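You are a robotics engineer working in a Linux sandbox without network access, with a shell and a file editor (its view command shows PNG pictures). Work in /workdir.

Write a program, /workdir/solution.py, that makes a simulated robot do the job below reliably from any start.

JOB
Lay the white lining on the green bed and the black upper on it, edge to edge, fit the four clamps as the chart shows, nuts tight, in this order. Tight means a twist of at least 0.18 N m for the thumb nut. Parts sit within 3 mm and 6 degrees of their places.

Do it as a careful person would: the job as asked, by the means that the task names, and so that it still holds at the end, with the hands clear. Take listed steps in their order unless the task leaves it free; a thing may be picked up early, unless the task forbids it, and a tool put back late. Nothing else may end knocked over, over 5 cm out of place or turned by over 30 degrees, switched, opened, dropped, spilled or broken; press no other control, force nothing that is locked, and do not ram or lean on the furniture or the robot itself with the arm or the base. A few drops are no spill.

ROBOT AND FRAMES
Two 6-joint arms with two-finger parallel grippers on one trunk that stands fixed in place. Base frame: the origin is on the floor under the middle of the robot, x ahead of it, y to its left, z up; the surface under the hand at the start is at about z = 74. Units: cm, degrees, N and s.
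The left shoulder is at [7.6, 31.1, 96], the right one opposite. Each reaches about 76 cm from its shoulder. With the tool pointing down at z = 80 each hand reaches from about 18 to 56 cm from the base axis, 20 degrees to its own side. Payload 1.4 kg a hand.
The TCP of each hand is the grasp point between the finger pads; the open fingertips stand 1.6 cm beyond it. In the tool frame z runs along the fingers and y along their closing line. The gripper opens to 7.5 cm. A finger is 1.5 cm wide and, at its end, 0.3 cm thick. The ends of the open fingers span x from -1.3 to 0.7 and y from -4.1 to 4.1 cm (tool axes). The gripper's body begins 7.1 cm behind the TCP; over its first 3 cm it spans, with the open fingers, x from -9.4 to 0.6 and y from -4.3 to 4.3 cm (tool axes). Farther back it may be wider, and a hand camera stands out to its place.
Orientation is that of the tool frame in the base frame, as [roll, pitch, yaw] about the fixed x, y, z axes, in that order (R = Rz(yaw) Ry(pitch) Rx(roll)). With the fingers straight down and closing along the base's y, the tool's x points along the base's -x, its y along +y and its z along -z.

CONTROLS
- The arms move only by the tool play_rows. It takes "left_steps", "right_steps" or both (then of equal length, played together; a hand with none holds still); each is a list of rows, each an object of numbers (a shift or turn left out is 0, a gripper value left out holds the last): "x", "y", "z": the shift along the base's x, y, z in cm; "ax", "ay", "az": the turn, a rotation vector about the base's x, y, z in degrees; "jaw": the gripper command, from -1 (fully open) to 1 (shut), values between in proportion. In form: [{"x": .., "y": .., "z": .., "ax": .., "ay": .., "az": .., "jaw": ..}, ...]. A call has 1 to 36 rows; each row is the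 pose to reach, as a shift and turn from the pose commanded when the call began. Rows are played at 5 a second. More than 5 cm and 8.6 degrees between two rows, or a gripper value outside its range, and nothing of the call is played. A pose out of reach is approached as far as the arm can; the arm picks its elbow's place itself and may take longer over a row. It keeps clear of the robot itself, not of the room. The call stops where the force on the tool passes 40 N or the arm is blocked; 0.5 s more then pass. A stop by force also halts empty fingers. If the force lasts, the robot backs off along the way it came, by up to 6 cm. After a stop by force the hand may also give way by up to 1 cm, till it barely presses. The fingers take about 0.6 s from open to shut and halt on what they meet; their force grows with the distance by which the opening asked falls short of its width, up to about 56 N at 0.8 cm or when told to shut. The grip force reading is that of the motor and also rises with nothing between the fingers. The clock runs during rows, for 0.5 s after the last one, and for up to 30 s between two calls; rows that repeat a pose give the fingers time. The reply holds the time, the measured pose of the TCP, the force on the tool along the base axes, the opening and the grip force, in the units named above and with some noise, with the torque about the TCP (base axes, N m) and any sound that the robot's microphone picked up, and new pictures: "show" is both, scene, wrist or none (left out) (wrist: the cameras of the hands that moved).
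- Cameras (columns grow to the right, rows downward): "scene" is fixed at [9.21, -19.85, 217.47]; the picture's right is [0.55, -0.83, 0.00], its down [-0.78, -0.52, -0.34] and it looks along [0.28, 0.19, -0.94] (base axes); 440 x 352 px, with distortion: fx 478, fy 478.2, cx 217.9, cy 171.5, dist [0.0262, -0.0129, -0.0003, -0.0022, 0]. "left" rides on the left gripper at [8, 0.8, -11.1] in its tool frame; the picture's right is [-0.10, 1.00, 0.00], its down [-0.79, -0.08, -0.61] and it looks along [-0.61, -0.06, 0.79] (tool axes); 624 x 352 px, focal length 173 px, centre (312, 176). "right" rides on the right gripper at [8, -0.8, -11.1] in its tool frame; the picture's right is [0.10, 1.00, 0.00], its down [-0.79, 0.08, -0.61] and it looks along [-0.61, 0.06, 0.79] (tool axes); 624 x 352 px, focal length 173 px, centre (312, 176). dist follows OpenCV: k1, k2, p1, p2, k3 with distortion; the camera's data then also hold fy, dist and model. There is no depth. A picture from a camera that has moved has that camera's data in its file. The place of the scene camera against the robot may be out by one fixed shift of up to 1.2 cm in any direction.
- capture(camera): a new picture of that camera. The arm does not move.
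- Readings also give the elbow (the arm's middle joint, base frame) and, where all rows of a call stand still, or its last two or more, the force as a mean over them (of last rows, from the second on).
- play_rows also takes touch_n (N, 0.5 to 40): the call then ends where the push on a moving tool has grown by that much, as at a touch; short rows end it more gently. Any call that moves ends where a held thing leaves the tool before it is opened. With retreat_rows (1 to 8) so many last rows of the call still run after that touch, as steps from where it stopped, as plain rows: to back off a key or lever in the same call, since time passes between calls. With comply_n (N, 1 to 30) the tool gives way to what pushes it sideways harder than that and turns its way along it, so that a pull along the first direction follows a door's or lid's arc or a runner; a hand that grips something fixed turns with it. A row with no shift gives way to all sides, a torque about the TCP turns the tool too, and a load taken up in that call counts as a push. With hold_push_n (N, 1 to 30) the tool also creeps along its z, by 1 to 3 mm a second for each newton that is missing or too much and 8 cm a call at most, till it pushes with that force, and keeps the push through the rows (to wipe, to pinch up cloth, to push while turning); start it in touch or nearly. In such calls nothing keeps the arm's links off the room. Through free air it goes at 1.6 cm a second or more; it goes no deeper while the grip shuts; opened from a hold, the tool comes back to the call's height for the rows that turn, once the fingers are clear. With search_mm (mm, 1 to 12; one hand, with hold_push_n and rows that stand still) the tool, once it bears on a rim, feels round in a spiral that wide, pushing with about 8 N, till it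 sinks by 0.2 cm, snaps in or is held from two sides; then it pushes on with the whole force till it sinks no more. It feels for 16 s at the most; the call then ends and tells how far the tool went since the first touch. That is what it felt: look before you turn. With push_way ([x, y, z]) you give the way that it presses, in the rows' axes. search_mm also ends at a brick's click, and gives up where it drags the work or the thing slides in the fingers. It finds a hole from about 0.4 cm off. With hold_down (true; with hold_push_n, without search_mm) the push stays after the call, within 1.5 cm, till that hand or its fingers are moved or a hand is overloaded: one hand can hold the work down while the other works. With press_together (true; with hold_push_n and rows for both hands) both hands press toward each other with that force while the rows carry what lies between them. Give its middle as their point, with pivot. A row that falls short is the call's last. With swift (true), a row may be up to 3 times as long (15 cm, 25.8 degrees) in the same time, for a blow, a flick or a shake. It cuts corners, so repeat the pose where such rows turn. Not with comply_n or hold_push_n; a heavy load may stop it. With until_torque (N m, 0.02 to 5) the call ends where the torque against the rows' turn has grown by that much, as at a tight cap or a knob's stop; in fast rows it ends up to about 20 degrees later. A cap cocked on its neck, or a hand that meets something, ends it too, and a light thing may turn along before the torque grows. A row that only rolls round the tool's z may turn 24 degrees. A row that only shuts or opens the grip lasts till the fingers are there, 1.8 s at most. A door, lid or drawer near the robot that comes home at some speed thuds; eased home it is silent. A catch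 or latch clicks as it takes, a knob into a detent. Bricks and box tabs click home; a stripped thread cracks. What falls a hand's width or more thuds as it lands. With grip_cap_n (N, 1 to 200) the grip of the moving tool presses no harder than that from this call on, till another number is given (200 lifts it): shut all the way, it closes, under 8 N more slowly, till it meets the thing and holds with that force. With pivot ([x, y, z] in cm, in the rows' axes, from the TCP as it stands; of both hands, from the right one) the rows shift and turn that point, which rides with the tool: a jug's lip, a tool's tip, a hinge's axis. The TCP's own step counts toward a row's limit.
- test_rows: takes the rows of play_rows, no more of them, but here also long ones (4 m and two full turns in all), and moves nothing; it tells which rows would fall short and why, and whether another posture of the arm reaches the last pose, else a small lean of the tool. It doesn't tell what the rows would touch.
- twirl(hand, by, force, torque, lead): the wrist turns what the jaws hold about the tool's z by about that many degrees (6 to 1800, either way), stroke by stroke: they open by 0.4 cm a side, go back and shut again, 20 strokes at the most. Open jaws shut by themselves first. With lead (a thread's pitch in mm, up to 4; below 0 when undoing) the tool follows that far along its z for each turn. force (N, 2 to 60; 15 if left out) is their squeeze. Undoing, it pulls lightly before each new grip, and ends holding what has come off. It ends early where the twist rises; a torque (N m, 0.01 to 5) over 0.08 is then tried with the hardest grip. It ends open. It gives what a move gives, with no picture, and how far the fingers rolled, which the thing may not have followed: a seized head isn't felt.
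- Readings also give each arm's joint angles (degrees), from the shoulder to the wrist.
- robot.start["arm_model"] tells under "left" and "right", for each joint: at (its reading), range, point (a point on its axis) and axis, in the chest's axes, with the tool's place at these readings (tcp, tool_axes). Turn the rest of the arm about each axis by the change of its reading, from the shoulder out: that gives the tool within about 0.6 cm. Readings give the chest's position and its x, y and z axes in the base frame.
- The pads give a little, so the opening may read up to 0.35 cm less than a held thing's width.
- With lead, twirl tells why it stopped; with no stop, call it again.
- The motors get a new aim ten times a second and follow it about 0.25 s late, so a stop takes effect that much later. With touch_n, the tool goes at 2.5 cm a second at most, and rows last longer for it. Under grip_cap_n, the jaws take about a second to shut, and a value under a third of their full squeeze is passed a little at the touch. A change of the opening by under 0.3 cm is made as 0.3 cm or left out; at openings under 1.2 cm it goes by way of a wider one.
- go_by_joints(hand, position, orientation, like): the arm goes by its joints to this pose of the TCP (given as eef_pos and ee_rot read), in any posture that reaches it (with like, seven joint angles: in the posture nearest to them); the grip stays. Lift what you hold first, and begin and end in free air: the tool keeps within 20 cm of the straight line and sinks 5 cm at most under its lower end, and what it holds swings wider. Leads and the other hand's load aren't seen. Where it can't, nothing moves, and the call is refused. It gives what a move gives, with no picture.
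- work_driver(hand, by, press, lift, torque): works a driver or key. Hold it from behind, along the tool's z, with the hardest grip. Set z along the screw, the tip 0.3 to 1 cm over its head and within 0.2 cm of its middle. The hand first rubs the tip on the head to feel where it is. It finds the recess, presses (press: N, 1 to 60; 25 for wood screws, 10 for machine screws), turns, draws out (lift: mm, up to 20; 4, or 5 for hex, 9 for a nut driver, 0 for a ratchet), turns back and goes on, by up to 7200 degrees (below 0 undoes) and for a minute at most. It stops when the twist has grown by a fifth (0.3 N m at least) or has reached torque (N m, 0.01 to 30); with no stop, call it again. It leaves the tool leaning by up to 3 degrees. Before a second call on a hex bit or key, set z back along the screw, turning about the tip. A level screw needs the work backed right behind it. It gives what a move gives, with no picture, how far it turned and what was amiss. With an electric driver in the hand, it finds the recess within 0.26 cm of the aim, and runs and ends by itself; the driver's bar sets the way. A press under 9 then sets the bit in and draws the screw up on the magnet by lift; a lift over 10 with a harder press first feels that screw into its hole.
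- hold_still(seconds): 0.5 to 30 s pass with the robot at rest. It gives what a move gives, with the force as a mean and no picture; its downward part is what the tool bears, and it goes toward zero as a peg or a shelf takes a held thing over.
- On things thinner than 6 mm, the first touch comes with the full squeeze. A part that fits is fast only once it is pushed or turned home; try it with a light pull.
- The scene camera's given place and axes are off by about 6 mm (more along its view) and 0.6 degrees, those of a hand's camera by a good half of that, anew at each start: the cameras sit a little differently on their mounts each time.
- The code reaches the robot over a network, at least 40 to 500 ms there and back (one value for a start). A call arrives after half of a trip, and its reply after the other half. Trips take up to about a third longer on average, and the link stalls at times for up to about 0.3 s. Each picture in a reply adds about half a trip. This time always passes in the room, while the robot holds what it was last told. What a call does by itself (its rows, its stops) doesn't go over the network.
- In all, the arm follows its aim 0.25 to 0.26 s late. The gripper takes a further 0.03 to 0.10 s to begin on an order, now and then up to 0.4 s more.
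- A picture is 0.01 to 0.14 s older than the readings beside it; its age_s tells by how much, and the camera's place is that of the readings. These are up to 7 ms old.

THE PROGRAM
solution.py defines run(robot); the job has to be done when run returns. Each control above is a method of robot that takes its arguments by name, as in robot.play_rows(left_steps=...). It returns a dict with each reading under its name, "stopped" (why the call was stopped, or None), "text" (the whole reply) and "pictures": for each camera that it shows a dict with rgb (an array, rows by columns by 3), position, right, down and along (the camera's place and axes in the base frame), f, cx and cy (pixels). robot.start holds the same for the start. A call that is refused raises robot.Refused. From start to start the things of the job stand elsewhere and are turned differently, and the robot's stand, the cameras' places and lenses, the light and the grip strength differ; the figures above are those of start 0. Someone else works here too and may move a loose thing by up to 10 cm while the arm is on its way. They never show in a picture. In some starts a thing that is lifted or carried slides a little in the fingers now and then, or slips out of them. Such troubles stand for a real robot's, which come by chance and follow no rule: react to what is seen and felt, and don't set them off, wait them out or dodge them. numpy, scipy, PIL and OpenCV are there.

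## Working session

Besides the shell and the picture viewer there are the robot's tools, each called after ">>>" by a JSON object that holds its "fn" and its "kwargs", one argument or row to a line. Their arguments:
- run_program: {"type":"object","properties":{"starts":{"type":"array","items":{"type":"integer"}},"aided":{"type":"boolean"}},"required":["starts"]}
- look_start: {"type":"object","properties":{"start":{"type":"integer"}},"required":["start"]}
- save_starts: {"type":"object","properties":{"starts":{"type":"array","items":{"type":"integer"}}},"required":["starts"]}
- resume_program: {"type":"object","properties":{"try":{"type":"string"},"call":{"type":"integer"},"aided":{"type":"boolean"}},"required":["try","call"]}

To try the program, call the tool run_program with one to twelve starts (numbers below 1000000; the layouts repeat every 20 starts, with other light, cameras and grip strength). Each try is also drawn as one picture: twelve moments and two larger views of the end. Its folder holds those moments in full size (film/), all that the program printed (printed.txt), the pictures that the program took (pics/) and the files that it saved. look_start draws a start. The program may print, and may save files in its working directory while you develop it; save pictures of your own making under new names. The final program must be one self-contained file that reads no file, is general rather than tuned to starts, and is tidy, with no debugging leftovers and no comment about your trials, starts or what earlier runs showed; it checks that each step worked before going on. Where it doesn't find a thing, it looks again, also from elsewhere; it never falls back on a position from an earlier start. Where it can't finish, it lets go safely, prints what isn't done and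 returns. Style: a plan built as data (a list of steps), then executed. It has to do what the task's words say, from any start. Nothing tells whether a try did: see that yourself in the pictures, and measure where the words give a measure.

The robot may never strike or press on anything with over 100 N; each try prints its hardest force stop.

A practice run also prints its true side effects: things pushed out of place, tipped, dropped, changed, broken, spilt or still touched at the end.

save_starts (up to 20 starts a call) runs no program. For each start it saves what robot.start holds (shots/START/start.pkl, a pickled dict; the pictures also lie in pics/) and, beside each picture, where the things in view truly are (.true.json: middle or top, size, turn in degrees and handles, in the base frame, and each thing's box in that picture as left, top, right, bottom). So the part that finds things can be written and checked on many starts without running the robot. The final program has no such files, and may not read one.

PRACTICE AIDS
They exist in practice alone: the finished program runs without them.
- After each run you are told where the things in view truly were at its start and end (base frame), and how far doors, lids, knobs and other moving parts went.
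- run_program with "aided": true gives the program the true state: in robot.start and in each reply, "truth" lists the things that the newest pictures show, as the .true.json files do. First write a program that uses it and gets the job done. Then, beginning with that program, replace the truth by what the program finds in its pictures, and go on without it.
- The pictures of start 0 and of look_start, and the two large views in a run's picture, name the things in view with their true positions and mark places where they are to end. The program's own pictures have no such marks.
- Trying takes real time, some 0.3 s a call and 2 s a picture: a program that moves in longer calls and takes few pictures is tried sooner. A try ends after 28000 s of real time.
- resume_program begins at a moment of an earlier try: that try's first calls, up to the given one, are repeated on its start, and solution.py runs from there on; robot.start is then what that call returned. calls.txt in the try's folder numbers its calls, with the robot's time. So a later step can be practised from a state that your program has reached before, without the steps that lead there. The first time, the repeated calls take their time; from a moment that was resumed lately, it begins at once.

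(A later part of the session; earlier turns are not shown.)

```bash
cd /workdir; cat src/40_motion.py src/50_bench.py
```

```text
# ---------------------------------------------------------------- motion

MOST_ROWS = 36
WRIST, LEVEL_WRIST = [3, 4, 5], [0, 3, 5]


class Trouble(Exception):
    """A step can't be carried out."""


def jaw_for(gap):
    return float(np.clip(1 - 2 * gap / FULL_GAP, -1, 1))


def row_to(aim, start, gap):
    step = difference(aim, start) / np.r_[1, 1, 1, DEG, DEG, DEG]
    row = dict(zip(("x", "y", "z", "ax", "ay", "az"), map(float, step)))
    return row if gap is None else dict(row, jaw=jaw_for(gap))


def between(first, last, stride, swing=7 * DEG):
    """Poses on the straight way from first (left out) to last."""
    step = difference(last, first)
    count = int(np.ceil(max(np.linalg.norm(step[:3]) / stride,
                            np.linalg.norm(step[3:]) / swing, 1)))
    return [nudged(first, step * (k + 1) / count) for k in range(count)]


class Rig:
    """Both arms, moved in true poses."""

    def __init__(self, robot):
        self.robot = robot
        self.arms = {side: Arm(robot.start, side) for side in SIDES}
        self.reply = robot.start

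    def read(self, reply):
        self.reply = reply
        for arm in self.arms.values():
            arm.read(reply)

    def play(self, tracks, gap=None, hold=0, show="none", **options):
        """Plays for each arm a list of aims, as its motors read them. True if all were reached."""
        length = max(len(aims) for aims in tracks.values()) + hold
        tracks = {arm: aims + aims[-1:] * (length - len(aims)) for arm, aims in tracks.items()}
        for first in range(0, length, MOST_ROWS):
            for arm, aims in tracks.items():
                options[arm.side + "_steps"] = [
                    row_to(aim, arm.aim, gap) for aim in aims[first:first + MOST_ROWS]]
                arm.aim = aims[:first + MOST_ROWS][-1]
            last = first + MOST_ROWS >= length
            reply = self.robot.play_rows(show=show if last else "none", **options)
            self.read(reply)
            short = re.search(r"out of reach.*?row (\d+)", reply["text"])
            if short or reply["stopped"]:
                for arm, aims in tracks.items():
                    arm.lose_aim(reply, None if reply["stopped"]
                                 else aims[first + int(short[1]) - 1])
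                return False
            if "hold_push_n" in options:
                for arm in tracks:
                    arm.follow_push(options["hold_push_n"])
        return True

    def route(self, arm, goals, stride, swift=False):
        """Aims that lead through the goals on straight lines, each ahead by its joints' lag.

        Also gives how far each joint runs after its last reversal.
        """
        joints, lag, last = arm.joints, arm.lag, arm.tool
        aims, runs = [arm.aim], np.zeros(6)
        for goal in goals:
            for tool in between(last, goal, stride, (22 if swift else 7) * DEG):
                ahead, reached = arm.solve(tool, joints)
                if not reached or arm.margin(ahead) < DEG:
                    raise Trouble("the %s arm can't reach %s" % (arm.side, tool[:3, 3].round()))
                step = ahead - joints
                runs = np.where(runs * step > 0, runs + step, step)
                wanted = np.sign(step) * arm.friction(ahead)
                stuck = (np.abs(runs) < 0.6 * DEG) & (lag * wanted > wanted ** 2)
                share = np.clip(np.abs(runs) / (0.12 * DEG), 0, 1) * ~stuck
                lag = lag + share * (wanted - lag)
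                joints = ahead
                aim = arm.chain(joints + lag)[0]
                aims += between(aims[-1], aim, 4.9, (25 if swift else 8.4) * DEG)
            last = goal
        return aims[1:], runs

    def go_both(self, goals, stride=3.5, pressing=False, hold=1, **options):
        routes = {arm: self.route(arm, poses, stride, options.get("swift", False))
                  for arm, poses in goals.items()}
        arrived = self.play({arm: aims for arm, (aims, _) in routes.items()}, hold=hold, **options)
        if arrived and not pressing:
            for arm, (_, runs) in routes.items():
                arm.infer_aim(runs)
        return arrived

    def go(self, arm, *goals, **options):
        return self.go_both({arm: goals}, **options)

    def trim(self, arm, goal, held=np.eye(4), joints=WRIST, within=0.07, tries=5, **options):
        """Sets a frame on the hand over its goal with three light joints; the rest stay stuck."""
        for attempt in range(tries + 1):
            tool, points, axes = arm.true_chain(arm.joints, arm.play)
            frame = tool @ held
            miss = difference(goal, frame)[[0, 1, 5]]
            if np.hypot(*miss[:2]) < within and abs(miss[2]) < within / 9:
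                return True
            if attempt == tries:
                return False
            slopes = np.hstack([cross(axes, frame[:3, 3] - points), axes])[:, [0, 1, 5]]
            step = np.zeros(6)
            step[joints] = np.linalg.solve(slopes[joints].T, miss)
            step *= np.linalg.norm(slopes * [1, 1, 9], axis=1) * np.abs(step) > 0.6 * within
            way = np.sign(step)
            slack = np.maximum(arm.friction(arm.joints) - way * arm.lag, 0)
            aim = arm.chain(arm.joints + arm.lag + step + way * slack)[0]
            self.play({arm: between(arm.aim, aim, 0.6)}, **options)

    def tap(self, arm, goal, held):
        """Lifts a frame on the hand a little and sets it down on its goal, as finely as can be.

        The shoulder alone lifts and lowers it, so its way is known. Meanwhile the wrist's joints
        run up to their angles, always from the same side, so their friction is always the same.
        """
        tool, points, axes = arm.true_chain(arm.joints, arm.play)
        frame = tool @ held
        slopes = np.hstack([cross(axes, frame[:3, 3] - points), axes])[:, [0, 1, 2, 5]]
        joints, friction = arm.joints.copy(), arm.friction(arm.joints)
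        joints[[1] + WRIST] += np.linalg.solve(slopes[[1] + WRIST].T,
                                               difference(goal, frame)[[0, 1, 2, 5]])
        lever = -slopes[1, 2]
        up = -friction[1] - 0.4 * DEG - 0.4 / lever
        down = friction[1] + max(0.5 / lever, 0.75 * DEG)
        joints[WRIST] += friction[WRIST]
        aims = [np.r_[arm.joints[0], joints[1] + up, arm.joints[2:]]]
        for shoulder, wrist in ((up, -2.4), (up, -2.4), (up, -1.2), (up, 0), (0, 0),
                                (down / 2, 0), (down, 0)):
            aims.append(joints + np.r_[0, shoulder, 0, [wrist * DEG] * 3])
        self.play({arm: [arm.chain(aim)[0] for aim in aims]}, swift=True)

    def press(self, arm, goal, force, stride=0.6, **options):
        """Lowers the hand onto something at the goal, and makes its joints push straight down."""
        aims = self.route(arm, [shifted(goal, -0.25 * UP)], stride)[0]
        joints = arm.solve(aims[-1], arm.joints, arm.chain)[0]
        tool, points, axes = arm.chain(joints)
        levers = cross(axes, (tool @ FINGERTIPS)[:3, 3] - points) @ UP
        aims += between(tool, arm.chain(joints - force * levers / JOINT_STIFFNESS)[0], stride)
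        return self.play({arm: aims}, hold=1, **options)

    def stay(self, arm, **options):
        return self.play({arm: [arm.aim]}, **options)

    def relax(self, arm, gap=None):
        """Takes back the push of a hand that leans on something; then its fingers may open."""
        self.play({arm: between(arm.aim, arm.read_pose, 0.7)})
        if gap is not None:
            self.stay(arm, hold=1, gap=gap)

    def open_slowly(self, arm, gap, rows):
        steps = [{"jaw": jaw_for(part)} for part in np.linspace(arm.gap, gap, rows + 1)[1:]]
        self.read(self.robot.play_rows(**{arm.side + "_steps": steps}))

    def view(self, arm):
        picture = self.reply["pictures"].get(arm.side)
        if picture is None:
            picture = self.robot.capture(camera=arm.side)["pictures"][arm.side]
        return View(picture, *arm.expected_camera(), arm.true_mount, arm.gap)

    def see_fingers(self, arm, view):
        """Learns from the fingers in this view where the camera sits on the hand."""
        world = view.camera, view.covariance
        view.camera, view.covariance = arm.true_mount, arm.covariance[MOUNT, MOUNT]
        fingers = Body(np.eye(4), finger_outline(arm.gap), "dark", masked=False)
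        reaches = (3, 2.5) if arm.finger_sightings else (12, 8, 4, 2.5)
        mount, information = fit(view, [fingers], reaches)
        view.camera, view.covariance = world
        if fingers.match > 0.7:
            floor = np.diag([0.04 ** 2] * 3 + [(0.3 * DEG) ** 2] * 3)
            weight = information @ np.linalg.inv(np.eye(6) + floor @ information)
            arm.finger_sightings.append((mount, weight))
            arm.calibrate()


# ---------------------------------------------------------------- the bench

# Places of the hand from the middle of its own shoulder line: x, y outward, z, yaw outward, pitch.
LOOKOUTS = [(30, 19, 96, 0, 0), (36, 19, 100, -30, 10), (28, 24, 100, -50, 15),
            (38, 30, 100, 30, 15)]
PARK = (27, 45, 96, 0, 0)
# The same in the pallet's frame.
PALLET_VIEWS = [(0, 10, 90, -10, 0), (-3, 8, 84, -80, 0), (3, 11, 82, -110, 0),
                (-4, -4, 84, -120, 15), (-9, 7, 82, -40, 0), (-6, -3, 83, 45, 15)]


def stance(arm, x, y, z, yaw, pitch):
    return tool_pose([x, arm.sign * y, z], arm.sign * yaw * DEG, pitch * DEG)


class Bench:
    """What is known of the things on the table, and the looks and ways that rest on it."""

    def __init__(self, rig):
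        self.rig = rig
        self.arms = list(rig.arms.values())
        self.pallet = self.chart = None
        self.bare_spots = []
        self.laid = []
        self.loose = []
        self.fitted = []
        self.held = {}

    def seat(self, index, z):
        return self.pallet @ flat_pose(SEATS[index], z)

    def floor(self, point):
        """The height of what a part stands on at this place."""
        local = apply(inverse(self.pallet), point)
        for polygon, z in ((BED, BED_Z + 0.5), (PLATE, PLATE_Z)):
            if depth_inside(polygon, [local])[0] > 0:
                return z
        return TABLE_Z

    def fitted_solids(self):
        return [apply(self.seat(index, PLATE_Z + CLAMP.height * (kind is NUT)), kind.corners)
                for kind, index in self.fitted]

    def obstacles(self, apart_from=None):
        """The convex things on the table, each as its corners."""
        solids = self.fitted_solids() + [apply(part.frame, part.kind.corners)
                                         for part in self.loose if part is not apart_from]
        if self.chart is not None:
            solids.append(apply(self.chart, CHART))
        if self.pallet is not None:
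            solids += [apply(self.pallet, prism(polygon, TABLE_Z - 1, top)) for polygon, top in
                       ((PLATE, PLATE_Z), (BRACKETS, PLATE_Z), (BED, BED_Z + 0.65))]
            solids += [apply(self.seat(index, PLATE_Z), prism(circle(0.3, 8) - [x, 0], 0, top))
                       for index in range(len(SEATS))
                       for x, top in ((0, STUD_TOP_Z - PLATE_Z), (PIN_BEHIND_STUD, 1.7))]
        return solids

    def clearance(self, frames, points, apart_from=None, floors=None):
        """For each frame, how near these points of it come to anything; 3 or more counts as 3.

        Given the floor that each frame stands on, only what rises above that floor counts.
        """
        world = points @ frames[:, :3, :3].transpose(0, 2, 1) + frames[:, None, :3, 3]
        gaps = np.full(world.shape[:2], 3.0)
        if floors is None:
            gaps, floors = np.minimum(gaps, world[..., 2] - TABLE_Z), np.zeros(len(frames))
        for solid in self.obstacles(apart_from):
            near = ((world > solid.min(0) - 3) & (world < solid.max(0) + 3)).all(-1)
            near[solid[:, 2].max() < floors + 0.3] = False
            if near.any():
                faces = spatial.ConvexHull(solid).equations
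                outside = (world[near] @ faces[:, :3].T + faces[:, 3]).max(1)
                gaps[near] = np.minimum(gaps[near], outside)
        return gaps.min(1)

    def way(self, arm, goal, attempt=0):
        """Poses that lead to the goal through free air, by joints, drawn back where needed."""
        def drawn_back(tool):
            radius = np.clip(arm.radius(tool[:3, 3]), 28, 38)
            position = arm.points[0] + radius * arm.outward(tool[:3, 3])
            return tool_pose([*position[:2], TRUNK[2] + 3], yaw_of(tool))

        start, points = arm.tool, hand_points(arm.gap)
        if arm in self.held:
            kind, held = self.held[arm]
            points = np.vstack([points, apply(held, kind.corners)])
        needed = min(1.5, self.clearance(np.array([start, goal]), points).min() - 0.3)
        ways = []
        for stops in ([], [shifted(start, 2 * UP), shifted(goal, 2 * UP)], [drawn_back(goal)],
                      [drawn_back(start)], [drawn_back(start), drawn_back(goal)])[2 * attempt:]:
            joints = np.vstack([arm.joints, arm.postures(np.array(stops + [goal]))])
            if not (arm.margin(joints[1:]) > DEG).all():
                continue
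            poses = [arm.true_chain(between_joints)[0] for first, last in zip(joints, joints[1:])
                     for between_joints in np.linspace(
                         first, last, 2 + int(np.abs(last - first).max() / (7 * DEG)))[1:]]
            poses[-1] = goal
            close_set = [tool for first, last in zip([start] + poses, poses)
                         for tool in between(first, last, 1.0)]
            if self.clearance(np.array(close_set), points).min() > needed:
                ways.append((np.sum(~arm.reaches(np.array(poses), arm.gap, DEG)), poses))
                if not ways[-1][0]:
                    break
        if not ways:
            raise Trouble("the %s arm finds no free way to %s" % (arm.side, goal[:3, 3].round()))
        return min(ways, key=lambda way: way[0])[1]

    def travel(self, arm, goal, **options):
        """Takes one hand to a goal, with the other out of its way."""
        goals = {arm: goal}
        for other in self.arms:
            park = stance(other, *PARK)
            if other is not arm and np.linalg.norm(difference(park, other.tool)[:3]) > 8:
                self.travel_both({other: park})
        self.travel_both(goals, **options)

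    def travel_both(self, goals, **options):
        for attempt in range(3):
            if self.rig.go_both({arm: self.way(arm, goal, attempt) for arm, goal in goals.items()},
                                stride=4.5, **options):
                return
        raise Trouble("a hand is stopped on its way")

    def landmarks(self, covered):
        return [Body(self.pallet @ pose(BED_Z * UP), BED_OUTLINE, "green",
                     check=green_beside(-1) if covered else None),
                Body(self.pallet @ pose(PLATE_Z * UP), PLATE_OUTLINE, "steel")]

    def look(self, arm, view=None, covered=False, pressing=False):
        """A view from where the hand is. What it shows of the pallet calibrates a free arm."""
        view = view or self.rig.view(arm)
        if self.chart is not None:
            view.hide(apply(self.chart, CHART))
        if pressing:
            view.covariance = view.covariance + np.diag([0.15 ** 2] * 3 + [(0.4 * DEG) ** 2] * 3)
        marks = self.landmarks(covered or bool(self.laid))
        expected = view.camera, view.covariance
        if len(arm.sightings) < 3:
            fit(view, marks[:1], (10, 6, 4))
            view.covariance = expected[1]
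        seen, information = fit(view, marks, (4, 3, 2.5))
        matched = sum(mark.matched for mark in marks)
        if matched <= max(15, 0.6 * sum(mark.good.sum() for mark in marks)):
            view.camera, view.covariance = expected
        elif not pressing:
            arm.sightings.append((arm.joints, arm.play, seen, information))
            arm.calibrate()
        return view

    def sight_bed(self, arm):
        """The view from here and the bed's pose in it, by the arm's own readings; or None."""
        self.rig.see_fingers(arm, self.rig.view(arm))
        view = self.rig.view(arm)
        place = find_flat(view, view.tint("green"), BED, BED_Z, view.tool[:2, 3], 40)
        if place is not None:
            bed = Body(flat_pose(place, BED_Z), BED_OUTLINE, "green",
                       np.r_[3, 3, 2, 5 * DEG, 5 * DEG, 10 * DEG])
            fit(view, [bed], (12, 8, 5, 3), move_camera=False)
            if bed.match > 0.7 and bed.matched > 50:
                return view, bed.frame

    def find_pallet(self):
        """Finds the pallet with both hands. From then on all poses are as the pallet has them."""
        for lookout in LOOKOUTS:
            self.travel_both({arm: stance(arm, *lookout) for arm in self.arms},
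                             gap=FULL_GAP, show="wrist")
            sights = {arm: self.sight_bed(arm) for arm in self.arms}
            if all(sights.values()):
                break
        else:
            raise Trouble("the pallet isn't in sight")
        first, second = (bed for _, bed in sights.values())
        self.pallet = flat_pose(place_of(nudged(first, difference(second, first) / 2)), 0)
        for arm, (view, bed) in sights.items():
            view.camera = self.pallet @ pose(BED_Z * UP) @ inverse(bed) @ view.camera
            self.look(arm, view)

    def calibrate(self, side):
        """Looks at the bare pallet from postures like those of the work to come."""
        arm = self.rig.arms[side]
        for view in PALLET_VIEWS:
            goal = arm.eased(self.pallet @ stance(arm, *view))
            self.travel(arm, goal, gap=FULL_GAP, show="wrist")
            if len(arm.finger_sightings) < 4:
                self.rig.see_fingers(arm, self.rig.view(arm))
            self.look(arm)
        if len(arm.sightings) < 4:
            raise Trouble("the %s hand doesn't see the pallet clearly" % arm.side)

    def overlook(self, attempt=0):
        """A view of the far half of the table from each hand; other attempts look from elsewhere."""
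        aside, yaw = [(25, 0), (32, 15), (18, -15)][attempt % 3]
        self.travel_both({arm: arm.eased(shifted(stance(arm, 42, aside, 97, yaw, 25),
                                                 [0, self.pallet[1, 3], 0]))
                          for arm in self.arms}, gap=FULL_GAP, show="wrist")
        return [self.look(arm) for arm in self.arms]

    def find_chart(self):
        for attempt in range(3):
            self.chart = find_chart(self.overlook(attempt), self.pallet)
            if self.chart is not None:
                return
        raise Trouble("the chart isn't in sight")

    def notice(self, view):
        """Brings the list of loose parts up to date with what this view shows."""
        for solid in self.fitted_solids():
            view.hide(solid)
        found = [part for kind in (CLAMP, NUT) for part in find_parts(view, kind, self.floor)
                 if part.sure or not any(part.is_at(spot, 3) for spot in self.bare_spots)]
        for known in self.loose:
            twins = [part for part in found
                     if part.kind is known.kind and part.is_at(known.position, 2.5)]
            if not twins:
                if not known.in_plain_sight(view):
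                    found.append(known)
            elif known.sure and not twins[0].sure:
                found[found.index(twins[0])] = known
        self.loose = found

    def forget(self, position):
        """Notes that what looked like a part from afar is none."""
        self.bare_spots.append(position)
        self.loose = [part for part in self.loose if part.sure or not part.is_at(position, 3)]

    def search(self, attempt):
        """Looks over the far and the near half of the table for loose parts."""
        for view in self.overlook(attempt):
            self.notice(view)
        if attempt:
            self.bare_spots = []
            lookout = LOOKOUTS[attempt % len(LOOKOUTS)]
            self.travel_both({arm: stance(arm, *lookout) for arm in self.arms}, show="wrist")
            for arm in self.arms:
                self.notice(self.look(arm))

    def stand_clear(self):
        """Sets down whatever a hand still holds, and takes both hands away from the work."""
        for arm in self.arms:
            try:
                if arm.grip > 5 and arm.gap > 0.15:
                    below = shifted(arm.aim, (TABLE_Z + TIP - arm.tool[2, 3]) * UP)
                    self.rig.play({arm: between(arm.aim, below, 1.0)}, touch_n=8)
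                    self.rig.relax(arm, gap=arm.gap + 2)
                if arm.tool[2, 3] < STUD_TOP_Z + 4:
                    self.rig.play({arm: between(arm.aim, shifted(arm.aim, 4 * UP), 1.0)})
                self.travel_both({arm: stance(arm, *PARK)})
            except (Trouble, self.rig.robot.Refused) as trouble:
                print("The %s hand stays where it is, as %s." % (arm.side, trouble))
```

```bash
cd /workdir; cat src/60_cloth.py; cat dev/x20.py dev/x22.py dev/xp.py dev/harness.py
```

```text
# ---------------------------------------------------------------- the cloths

PINCH_GAP = 4.0
PINCH_GRIP = 20
PINCHES, LAYS = 6, 10
SMOOTHING_PUSH, SLIDING_PUSH = 3.5, 1.5
HEEL_X, THROAT_X = CLOTH[:, 0].max(), CLOTH[-1, 0]
BED_VIEWS = [(1, 1, 86, -15, 0), (2, 4, 88, -45, 0)]


def splayed(angle):
    """The cloth's outline with each wing turned outward about the throat, its middle kept."""
    x, y = (CLOTH - [THROAT_X, 0]).T
    return CLOTH + angle * np.column_stack([5.5 - np.abs(y), np.sign(y) * x])


def fit_cloth(view, cloth, guesses, on_bed, from_x=-6):
    """The cloth's pose near one of these and the splay of its wings, from its edges behind from_x.

    Gives None for both if the edges aren't there.
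    """
    check = green_beside(1) if on_bed and cloth is LINING else None

    def fitted(start, splay, reaches):
        outline = flat_outline(splayed(splay), 0.4, cloth.thickness,
                               lambda points: points[:, 0] > from_x)
        body = Body(start, outline, cloth.on_bed if on_bed else cloth.on_table,
                    flat_spread(3, 0.2), check=check)
        fit(view, [body], reaches, move_camera=False)
        return body, splay

    def closest(fits):
        return max(fits, key=lambda result: result[0].closeness)

    best, _ = closest(fitted(guess @ pose(cloth.thickness * UP), 0.7 * DEG, (10, 7, 4, 3))
                      for guess in guesses)
    best, splay = closest(fitted(best.frame, splay, (8, 4, 3, 2.5))
                          for splay in np.arange(-3.2, 3.7, 0.4) * DEG)
    if best.closeness < max(20, 0 if check else 0.35 * best.in_view):
        return None, None
    return flat_pose(place_of(best.frame), guesses[0][2, 3]), splay


def round_about(frame):
    return [shifted(frame, [*shift, 0]) for shift in [(0, 0), *circle(1.5, 6)]]


def toward(goal, seen, share):
    """The motion that takes a thing from where it is seen this share of the way to its goal."""
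    return nudged(seen, share * difference(goal, seen)) @ inverse(seen)


def cloth_miss(frame, goal):
    """How far the cloth's outline lies from where it would at the goal, at the most."""
    outline = at_height(CLOTH, 0)
    return np.linalg.norm((apply(frame, outline) - apply(goal, outline))[:, :2], axis=1).max()


def lies_at(frame, goal, within):
    """Whether the cloth's middle is this near its goal, and no edge is much farther off."""
    return (np.hypot(*difference(goal, frame)[:2]) < within
            and cloth_miss(frame, goal) < within + 0.2)


class Layer:
    """Lays a cloth on the bed. Pinched across the toe it hangs flat, and goes down heel first."""

    def __init__(self, bench, cloth):
        self.bench, self.rig, self.cloth = bench, bench.rig, cloth
        self.goal = bench.pallet @ pose(UP * (BED_Z + LINING.thickness * len(bench.laid)))
        self.arm = self.yaw = self.pinch_x = self.pinch_y = None

    def hand(self, frame, x, z, tilt=0.0, y=0.0):
        """The tool with its fingertips over this point of a cloth, swung toward the heel."""
        tips = nudged(tool_pose([x, y, z], self.yaw), [0, 0, 0, 0, -tilt * DEG, 0])
        return frame @ tips @ inverse(FINGERTIPS)

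    def seek(self, view, middle, reach):
        view.hide(apply(self.bench.pallet, prism(PLATE, TABLE_Z, BED_Z)))
        place = find_flat(view, view.tint(self.cloth.on_table), CLOTH, TABLE_Z, middle, reach)
        if place is not None:
            return fit_cloth(view, self.cloth, round_about(flat_pose(place, TABLE_Z)), False)[0]

    def find(self):
        """Finds the cloth on the table."""
        for lookout in LOOKOUTS:
            self.bench.travel_both({arm: stance(arm, *lookout) for arm in self.bench.arms},
                                   gap=FULL_GAP, show="wrist")
            for arm in self.bench.arms:
                frame = self.seek(self.bench.look(arm), [38, arm.sign * 30], 30)
                if frame is not None:
                    return frame
        raise Trouble("the %s isn't in sight" % self.cloth.name)

    def choose_pinch(self, frame):
        """Sets the arm, the way that it faces, and the pinch as near the toe as it reaches."""
        for self.pinch_x in np.arange(-6, -3.9, 0.25):
            for self.arm in sorted(self.bench.arms, key=lambda arm: arm.radius(frame[:3, 3])):
                for self.yaw in np.array([-90, 90]) * DEG * self.arm.sign:
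                    poses = np.array([self.hand(frame, self.pinch_x, z) for z in (0, 3)])
                    if self.arm.reaches(poses, PINCH_GAP).all():
                        return
        raise Trouble("the %s is out of reach" % self.cloth.name)

    def approach(self):
        """Brings a hand over the cloth's toe; gives the cloth's pose as it is seen from there."""
        frame = self.find()
        for _ in range(5):
            self.choose_pinch(frame)
            self.bench.travel(self.arm, self.hand(frame, self.pinch_x + 2, 6),
                              gap=PINCH_GAP, show="wrist")
            view = self.bench.look(self.arm)
            seen, _ = fit_cloth(view, self.cloth, round_about(frame), False)
            if seen is not None and cloth_miss(seen, frame) < 2:
                self.choose_pinch(seen)
                return seen
            frame = self.seek(view, frame[:2, 3], 14)
            if frame is None:
                frame = self.find()
        raise Trouble("the %s doesn't keep its place" % self.cloth.name)

    @property
    def holds(self):
        return 0.15 < self.arm.gap < 0.6

    def pinch(self, frame, push):
        """Pinches up a fold across the toe, and peels the cloth off till it hangs."""
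        arm, x = self.arm, self.pinch_x
        self.rig.go(arm, self.hand(frame, x, 3), self.hand(frame, x, 0.6), gap=PINCH_GAP)
        self.rig.stay(arm, hold=7, hold_push_n=push)
        self.pinch_y = (inverse(frame) @ arm.tool @ FINGERTIPS)[1, 3]
        self.rig.stay(arm, hold=1, hold_push_n=push, gap=0, grip_cap_n=PINCH_GRIP)
        if self.holds:
            self.rig.go(arm, self.hand(frame, x, 2), self.hand(frame, x + 1, 4, 5), stride=1.5)
        if not self.holds:
            self.rig.relax(arm)
            self.let_go(PINCH_GAP)
            return False
        self.rig.go(arm, self.hand(frame, x + 5, 10, 20), self.stages(frame)[0])
        return self.holds

    @property
    def fold_x(self):
        return self.pinch_x + PINCH_GAP / 2

    def stages(self, frame):
        """The tool's poses that lay the cloth down at this frame, from hanging free to lying."""
        length, tools = HEEL_X - self.fold_x, []
        for x, z, tilt in [(HEEL_X - 0.3, length + 2.5, 35), (HEEL_X - 0.3, length + 1.2, 35),
                           (HEEL_X - 0.3, length - 1, 35), (6, length - 4, 32),
                           (1.5, length - 6, 30), (self.fold_x + 0.7, 3.5, 25)]:
            choices = np.array([self.hand(frame, x, z, less, self.pinch_y)
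                                for less in range(tilt, 0, -5)])
            tools.append(self.arm.eased(choices[self.arm.reaches(choices).argmax()]))
        return tools

    def draw_down(self, stages):
        """Sets the heel of the hanging cloth down, and draws the rest out from there."""
        self.rig.go(self.arm, *stages[:2], hold=2)
        self.rig.trim(self.arm, stages[1] @ FINGERTIPS, FINGERTIPS, within=0.12, tries=1, hold=2)
        self.rig.go(self.arm, *stages[2:], stride=1.2, show="wrist")

    def see_wings(self, aim, fussy):
        """Where the wings lie of a cloth that was drawn down to this aim; None if it hangs awry."""
        fold = pose([self.fold_x, 0, 0])
        guesses = [aim @ fold @ flat_pose([x, 0, yaw * DEG], 0) @ inverse(fold)
                   for x in (0, 1.2) for yaw in range(-16, 17, 4)]
        view = self.bench.look(self.arm, covered=True)
        seen, splay = fit_cloth(view, self.cloth, guesses, True, from_x=2.5)
        if seen is not None and (not fussy or -1.3 * DEG < splay < 2.9 * DEG
                                 and abs(place_of(inverse(aim) @ seen)[2]) < 7.5 * DEG):
            return seen

    def put_down(self, origin, fussy):
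        """Lays the hanging cloth and takes it up again till it comes down in its place.

        If it won't, it goes back to where it came from. Tells whether it is on the bed.
        """
        goal = self.goal @ pose([-self.cloth.spring, 0, 0])
        for layer in self.bench.laid:
            goal = nudged(goal, 0.75 * difference(layer, self.goal) * [1, 1, 0, 0, 0, 1])
        aim = goal
        for attempt in range(LAYS):
            stages = self.stages(aim)
            self.draw_down(stages)
            seen = self.see_wings(aim, fussy)
            allowed = self.cloth.allowed_miss + 0.015 * attempt
            if not self.holds or seen is not None and (lies_at(seen, goal, allowed)
                                                       or attempt == LAYS - 1 and not fussy):
                self.let_go(1.5)
                return seen is not None
            self.rig.go(self.arm, *stages[4:0:-1], stride=2.5)
            if seen is None:
                break
            aim = toward(goal, seen, 0.9 if attempt < 2 else 0.6) @ aim
        self.draw_down(self.stages(origin @ pose([-1, 0, 0])))
        self.let_go(1.5)
        return False

    def let_go(self, gap):
        self.rig.stay(self.arm, hold=2, gap=gap)
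        self.rig.go(self.arm, shifted(self.arm.tool, 3 * UP), stride=1.0)

    def inspect(self):
        """The pose of the cloth on the bed, seen from above."""
        for view in BED_VIEWS:
            self.bench.travel(self.arm, self.arm.eased(self.bench.pallet @ stance(self.arm, *view)),
                              gap=FULL_GAP, show="wrist")
            frame, _ = fit_cloth(self.bench.look(self.arm, covered=True), self.cloth,
                                 round_about(self.goal), True)
            if frame is not None:
                return frame
        raise Trouble("the %s doesn't lie flat on the bed" % self.cloth.name)

    def press(self, frame, x, gap, push):
        """Presses the fingertips on the laid cloth, one on each side of its middle line."""
        arm = self.arm
        for pitch in np.arange(0, 41, 5) * DEG:
            tool = frame @ tool_pose([x, 0, self.cloth.thickness], 0, pitch) @ inverse(FINGERTIPS)
            if arm.reaches(np.array([shifted(tool, z * UP) for z in (-2, 3)]), FULL_GAP).all():
                break
        self.bench.travel(arm, shifted(tool, 3 * UP), gap=gap)
        self.rig.go(arm, shifted(tool, 0.8 * UP))
        self.rig.trim(arm, tool, within=0.15, tries=2)
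        self.rig.press(arm, tool, push)

    def lift_off(self):
        self.rig.relax(self.arm)
        tool = self.arm.tool
        self.rig.go(self.arm, shifted(tool, 0.6 * UP), shifted(tool, 3 * UP), stride=1.0)

    def smooth(self, frame):
        """Strokes out the ridge that the pinch leaves along the toe."""
        for x, gap, spread in self.cloth.strokes:
            self.press(frame, x, gap, SMOOTHING_PUSH)
            self.rig.open_slowly(self.arm, gap + spread, 4)
            self.lift_off()

    def slide(self, frame, goal):
        """Slides the cloths on the bed under the fingertips, till the top one lies at the goal.

        A pressing hand's camera is out of true, so only the changes in its pictures count.
        """
        self.press(frame, 1, FULL_GAP, SLIDING_PUSH)
        seen, untrue = frame, None
        for _ in range(5):
            view = self.bench.look(self.arm, covered=True, pressing=True)
            seen, _ = fit_cloth(view, self.cloth, [seen], True)
            if seen is None:
                break
            untrue = seen @ inverse(frame) if untrue is None else untrue
            step = difference(untrue @ goal, seen)
            step *= np.abs(step) > [0.07, 0.07, 1, 1, 1, 0.7 * DEG]
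            if not step.any():
                break
            tips = nudged(seen, 0.8 * step) @ inverse(seen) @ self.arm.tool @ FINGERTIPS
            self.rig.trim(self.arm, tips, FINGERTIPS, LEVEL_WRIST, within=0.06, tries=7)
        self.lift_off()

    def settle(self):
        """Slides what lies on the bed till its layers are about their place; notes where."""
        frame = self.inspect()
        below = [inverse(frame) @ layer for layer in self.bench.laid]
        goal = self.goal
        for offset in below:
            goal = goal @ flat_pose(-place_of(offset) / 2, 0)
        for within in (0.12, 0.14, 0.17, 0.2):
            if lies_at(frame, goal, within):
                break
            self.slide(frame, goal)
            frame = self.inspect()
        self.bench.laid = [frame @ offset for offset in below] + [frame]

    def run(self):
        for attempt in range(PINCHES):
            origin = self.approach()
            fussy = self.cloth is UPPER and attempt < PINCHES - 2
            if (self.pinch(origin, self.cloth.pushes[attempt % len(self.cloth.pushes)])
                    and self.put_down(origin, fussy)):
                break
        else:
            raise Trouble("the %s can't be brought onto the bed" % self.cloth.name)
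        self.arm = min(self.bench.arms,
                       key=lambda arm: arm.radius(self.goal[:3, 3]) - 3 * (arm is self.arm))
        self.smooth(self.inspect())
        self.settle()
        if not all(lies_at(layer, self.goal, 0.3) for layer in self.bench.laid):
            print("The %s may be more than 3 mm from its place." % self.cloth.name)
def experiment(b,st):
    for number,(name,action,*arguments) in enumerate(PLAN):
        if number<=st.get('step',-1): continue
        if name==os.environ.get('X',STOP): break
        action(b,*arguments);out('DONE',stamp(),name)
        if 'lay' in name: cloth_truth()
        if number>2: snap(step=number)
STOP='find the clamps and nuts'
def experiment(b,st):
    b.find_pallet();b.find_chart();b.calibrate('left');b.search(0)
    f=ClampFitter(b,2);a=b.arms[0]
    far=max((p for p in b.loose if p.kind is CLAMP and f.planner.raking(a,p) is not None),key=lambda p:a.radius(p.position))
    out('far',far.position,a.radius(far.position),(a.postures(f.planner.raking(a,far))/DEG).round())
    _press=Rig.press
    def press(self,arm,*x,**o):
        r=_press(self,arm,*x,show='wrist',**o);say(arm,'pressed',[(t['centre'],t['yaw']) for t in truths('clamp') if t['centre'][0]>58]);return r
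    Rig.press=press
    _relax=Rig.relax
    def relax(self,arm,**o): say(arm,'dragged');return _relax(self,arm,**o)
    Rig.relax=relax
    f.rake(far)
    out([(p.position,p.sure) for p in b.loose if p.kind is CLAMP])
def gname(g):
    t=g.tool;return 'y%.0fp%.0f%s'%(yaw_of(t)/DEG,np.arcsin(t[:2,2]@[np.cos(yaw_of(t)),np.sin(yaw_of(t))])/DEG,'' if np.allclose(g.tool,g.before) else 's%.0f'%(wrapped(yaw_of(g.before)-yaw_of(t))/DEG))
def pal(p): return apply(inverse(G['bench'].pallet),p)
def part_truth(kind,frame,tag):
    t=true_part(kind,frame[:3,3])
    if t is None: out('      ',tag,'no truth');return
    f=true_frame(t);e=difference(frame,f)
    out('      ',tag,'est-true',e[:3],'yaw %.1f'%(e[5]/DEG) if kind is CLAMP else '','true at',pal(f[:3,3]),'tilt',t.get('tilt'))
def wrap(cls,name,after,before=None):
    f=getattr(cls,name)
    def g(self,*a,**kw):
        if before: before(self,*a,**kw)
        r=f(self,*a,**kw);after(self,r,*a,**kw);return r
    setattr(cls,name,g)
def _move(self,m):
    out(stamp(),'PLAN',self.kind.name,self.index,'known',[(p.kind.name[0],*pal(p.position)[:2].round(),'S' if p.sure else '?') for p in self.bench.loose].__repr__().replace('np.float64','').replace('(','').replace('.0)','').replace("'",'').replace(',',''))
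    if m: out('    MOVE',m.arm.side[0],gname(m.grasp),pal(m.frame[:3,3])[:2],'->','seat' if m.rest is None else pal(m.rest[:3,3])[:2],'cost %.1f'%m.cost)
wrap(Planner,'best_move',_move)
wrap(Fitter,'find_again',lambda s,r,m:out(stamp(),'NOT AS PLANNED') if r is None else part_truth(s.kind,r,'found'))
def _held(s,r,view):
    out(stamp(),'HELD',None if r is None else brief(difference(s.grasp.tool@r,np.eye(4))),'gap',s.arm.gap,'z %.2f'%(s.arm.tool@(inverse(s.grasp.tool) if r is None else r))[2,3])
    if r is not None: part_truth(s.kind,s.arm.tool@r,'held')
    G['views'].append(dict(n=G['robot'].n,held=True,kind=s.kind.name,grasp=s.grasp.tool,side=s.arm.side,pic=dict(rgb=view.rgb.astype(np.uint8),f=view.focal,cx=view.centre[0],cy=view.centre[1]),cov=view.covariance,cam=view.camera,mount=view.mount,gap=s.arm.gap,truth=G['robot'].truth,P=G['P'],pallet=s.bench.pallet))
wrap(Fitter,'see_held',_held)
def where(s,tag):
    e=difference(s.arm.tool@s.held,s.bench.seat(s.index,PLATE_Z))
    out(stamp(),tag,e[:3],'yaw %.1f'%(e[5]/DEG) if s.kind is CLAMP else 'yaw %.0f'%(place_of(s.arm.tool@s.held)[2]/DEG),'F',s.arm.force,'Mz',s.arm.moment[2],'gap',s.arm.gap,s.arm.grip)
wrap(Fitter,'take',lambda s,r,m:out(stamp(),'TAKE',r,s.arm.gap))
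wrap(Fitter,'offer',lambda s,r,*a:out(stamp(),'SLID') if r is None else where(s,'offer goal %s'%difference(r,s.bench.seat(s.index,0))[:2]))
wrap(Fitter,'lower',lambda s,r,*a:where(s,'lower %s'%r))
wrap(Fitter,'tap',lambda s,r,top,spot:out(stamp(),'tap',spot,'landed',r,'z %.2f'%(s.height-STUD_TOP_Z)))
wrap(Fitter,'twist',lambda s,r,ax,a,*b,**k:where(s,'twist %.0f'%(a/DEG)))
wrap(NutFitter,'start',lambda s,r,*a:where(s,'STARTED %s'%r))
wrap(NutFitter,'swing',lambda s,r,*a,**k:where(s,'swing %s'%r) if a[1]<3 or not r else None)
def _done(s,r):
    out(stamp(),'FITTED',s.kind.name,s.index);part_truth(s.kind,s.bench.seat(s.index,PLATE_Z+1.6*(s.kind is NUT)),'seat');cloth_truth()
wrap(Fitter,'run',_done)
wrap(Layer,'slide',lambda s,r,*a:out(stamp(),'SLID cloth'))
wrap(Layer,'smooth',lambda s,r,*a:out(stamp(),'SMOOTHED'))
wrap(Layer,'put_down',lambda s,r,*a:out(stamp(),'LET GO'))
def print(*a): out('PRINT',*a)
wrap(Fitter,'rake',lambda s,r,p:out(stamp(),'RAKE',r,(inverse(s.bench.pallet)@p.frame)[:2,3],'true',[(t['centre'],t['yaw']) for t in truths('clamp') if t['centre'][0]>58]))


# ================================================================ development harness
import pickle, time, traceback, io
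np.set_printoptions(precision=2,suppress=True,linewidth=220)
def out(*a):
    with open('out.txt','a') as f: f.write(' '.join(map(str,a))+'\n')
class Logged:
    def __init__(s,robot,base=0):
        s._r=robot;s.n=base;s.start=robot.start;s.Refused=robot.Refused;s.t0=time.time();s.last=robot.start;s.truth=robot.start.get('truth',[]);s.calls=[]
    def __getattr__(s,name):
        f=getattr(s._r,name)
        def g(**kw):
            r=f(**kw);s.n+=1
            if 'time_s' in r: s.last=r
            if r.get('truth') and r.get('pictures'): s.truth=r['truth']
            extra=[l[:260] for l in r['text'].split('\n') if l and not l.startswith(('left_','right_','time_s','chest','left joints','right joints','pictures','left picture','right picture'))]
            if extra or r.get('stopped'): out('   !',s.n,name,r.get('stopped'),extra)
            if 'time_s' in r: open('calls2.txt','a').write('%d %.1f %s L %.2f %.0f R %.2f %.0f\n'%(s.n,r['time_s'],name,r['left_finger_gap'],r['left_grip_force'],r['right_finger_gap'],r['right_grip_force']))
            return r
        return g
class Pk(pickle.Pickler):
    def persistent_id(s,o):
        if isinstance(o,Logged): return 'ROBOT'
        if isinstance(o,(type,Kind,Cloth)) or callable(o):
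            for k,v in globals().items():
                if v is o: return k
class Upk(pickle.Unpickler):
    def persistent_load(s,k): return G['robot'] if k=='ROBOT' else globals()[k]
G={'views':[]}
def stamp(): r=G['robot'];return '%d t%.0f w%.0f'%(r.n,r.last['time_s'],time.time()-r.t0)
def snap(**kw):
    b=G['bench'];reply=b.rig.reply;b.rig.reply=None
    with open('snap%d.pkl'%G['robot'].n,'wb') as f: Pk(f).dump(dict(bench=b,P=G['P'],**kw))
    b.rig.reply=reply;out('SNAP',stamp(),{k:v for k,v in kw.items() if k=='step'})
def say(arm,tag='',*more):
    T=arm.tool;Q=inverse(G['bench'].pallet)@T if G['bench'].pallet is not None else T
    out(stamp(),tag,arm.side[0],Q[:3,3],'yaw %.1f tilt'%(yaw_of(Q)/DEG),Q[:2,2]/DEG,'F',arm.force,'M',arm.moment,'gap',arm.gap,arm.grip,*more)
def truths(name): return [t for t in G['robot'].truth if name in t['name']]
def to_world(frame): return G['bench'].pallet@inverse(flat_pose(G['P'],0))@frame
def true_frame(t): return to_world(flat_pose([*t['centre'][:2],t['yaw']*DEG+np.pi],t['centre'][2]-t['size'][2]/2)@pose([0.1*('clamp' in t['name']),0,0]))
def true_part(kind,near):
    ts=truths('finger clamp' if kind is CLAMP else 'thumb nut')
    if ts: return min(ts,key=lambda t:np.linalg.norm(true_frame(t)[:3,3]-near))
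OWN=np.array([(9.3,-10.9),(9.3,10.9),(-8.8,4.8),(-8.8,-4.8)])
def cloth_truth():
    for t in truths('junior'):
        c=np.array(t['own_corners'])
        if abs(t['centre'][1]-G['P'][1])<15: out('      TRUE',t['name'][7:],(c[:,:2]-G['P'][:2]-OWN).round(1).tolist(),c[:,2],'top',t['top_z'],'open',t['lies_open'],'c',(np.array(t['centre'][:2])-G['P'][:2]-[1,0]).round(1))
def true_place(name):
    c=np.array(truths(name)[0]['own_corners'])[:,:2];m=OWN.mean(0);s=(OWN-m).T@(c-c.mean(0))
    yaw=np.arctan2(s[0,1]-s[1,0],s[0,0]+s[1,1]);return to_world(flat_pose(np.r_[c.mean(0)-turn([0,0,yaw])[:2,:2]@m,yaw],0))
def brief(step): return '%s %s'%(step[:3].round(2),(step[3:]/DEG).round(1))
_look=Bench.look
def look(self,arm,view=None,*a,**kw):
    view=view or self.rig.view(arm);C0=view.camera;cov=view.covariance;n=len(arm.sightings)
    v=_look(self,arm,view,*a,**kw)
    say(arm,'look','| cam moved',brief(difference(v.camera,C0)),'used' if len(arm.sightings)>n else 'UNUSED')
    G["robot"].truth=G["robot"].truth
    G['views'].append(dict(n=G['robot'].n,side=arm.side,pic=dict(rgb=v.rgb.astype(np.uint8),f=v.focal,cx=v.centre[0],cy=v.centre[1]),prior=C0,cov=cov,cam=v.camera,mount=v.mount,gap=arm.gap,truth=G['robot'].truth,P=G['P'],pallet=self.pallet,joints=arm.joints,play=arm.play,errors=arm.errors))
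    return v
Bench.look=look
def setup(robot):
    if robot.start['time_s']>1:
        tr_,call=open('/workdir/dev/resume.txt').read().split()[:2]
        G['robot']=Logged(robot,int(call))
        st=Upk(open('/workdir/runs/%s/snap%s.pkl'%(tr_,call),'rb')).load()
        G['bench'],G['P']=st['bench'],st['P'];G['bench'].rig.reply=robot.start
        return st
    G['robot']=Logged(robot);G['bench']=Bench(Rig(G['robot']));G['P']=np.zeros(3)
    for t in robot.start.get('truth',[]):
        if 'lining' in t['name']: G['P']=np.array([t['centre'][0]+2.5,t['centre'][1]-31.48,0])
        if 'upper' in t['name']: G['P']=np.array([t['centre'][0]+2.5,t['centre'][1]+31.52,0])
    return {}
def run(robot):
    st=setup(robot)
    try: experiment(G['bench'],st)
    except Exception: out(traceback.format_exc()[-1500:])
    out('END',stamp())
    pickle.dump(G['views'],open('views.pkl','wb'))
```

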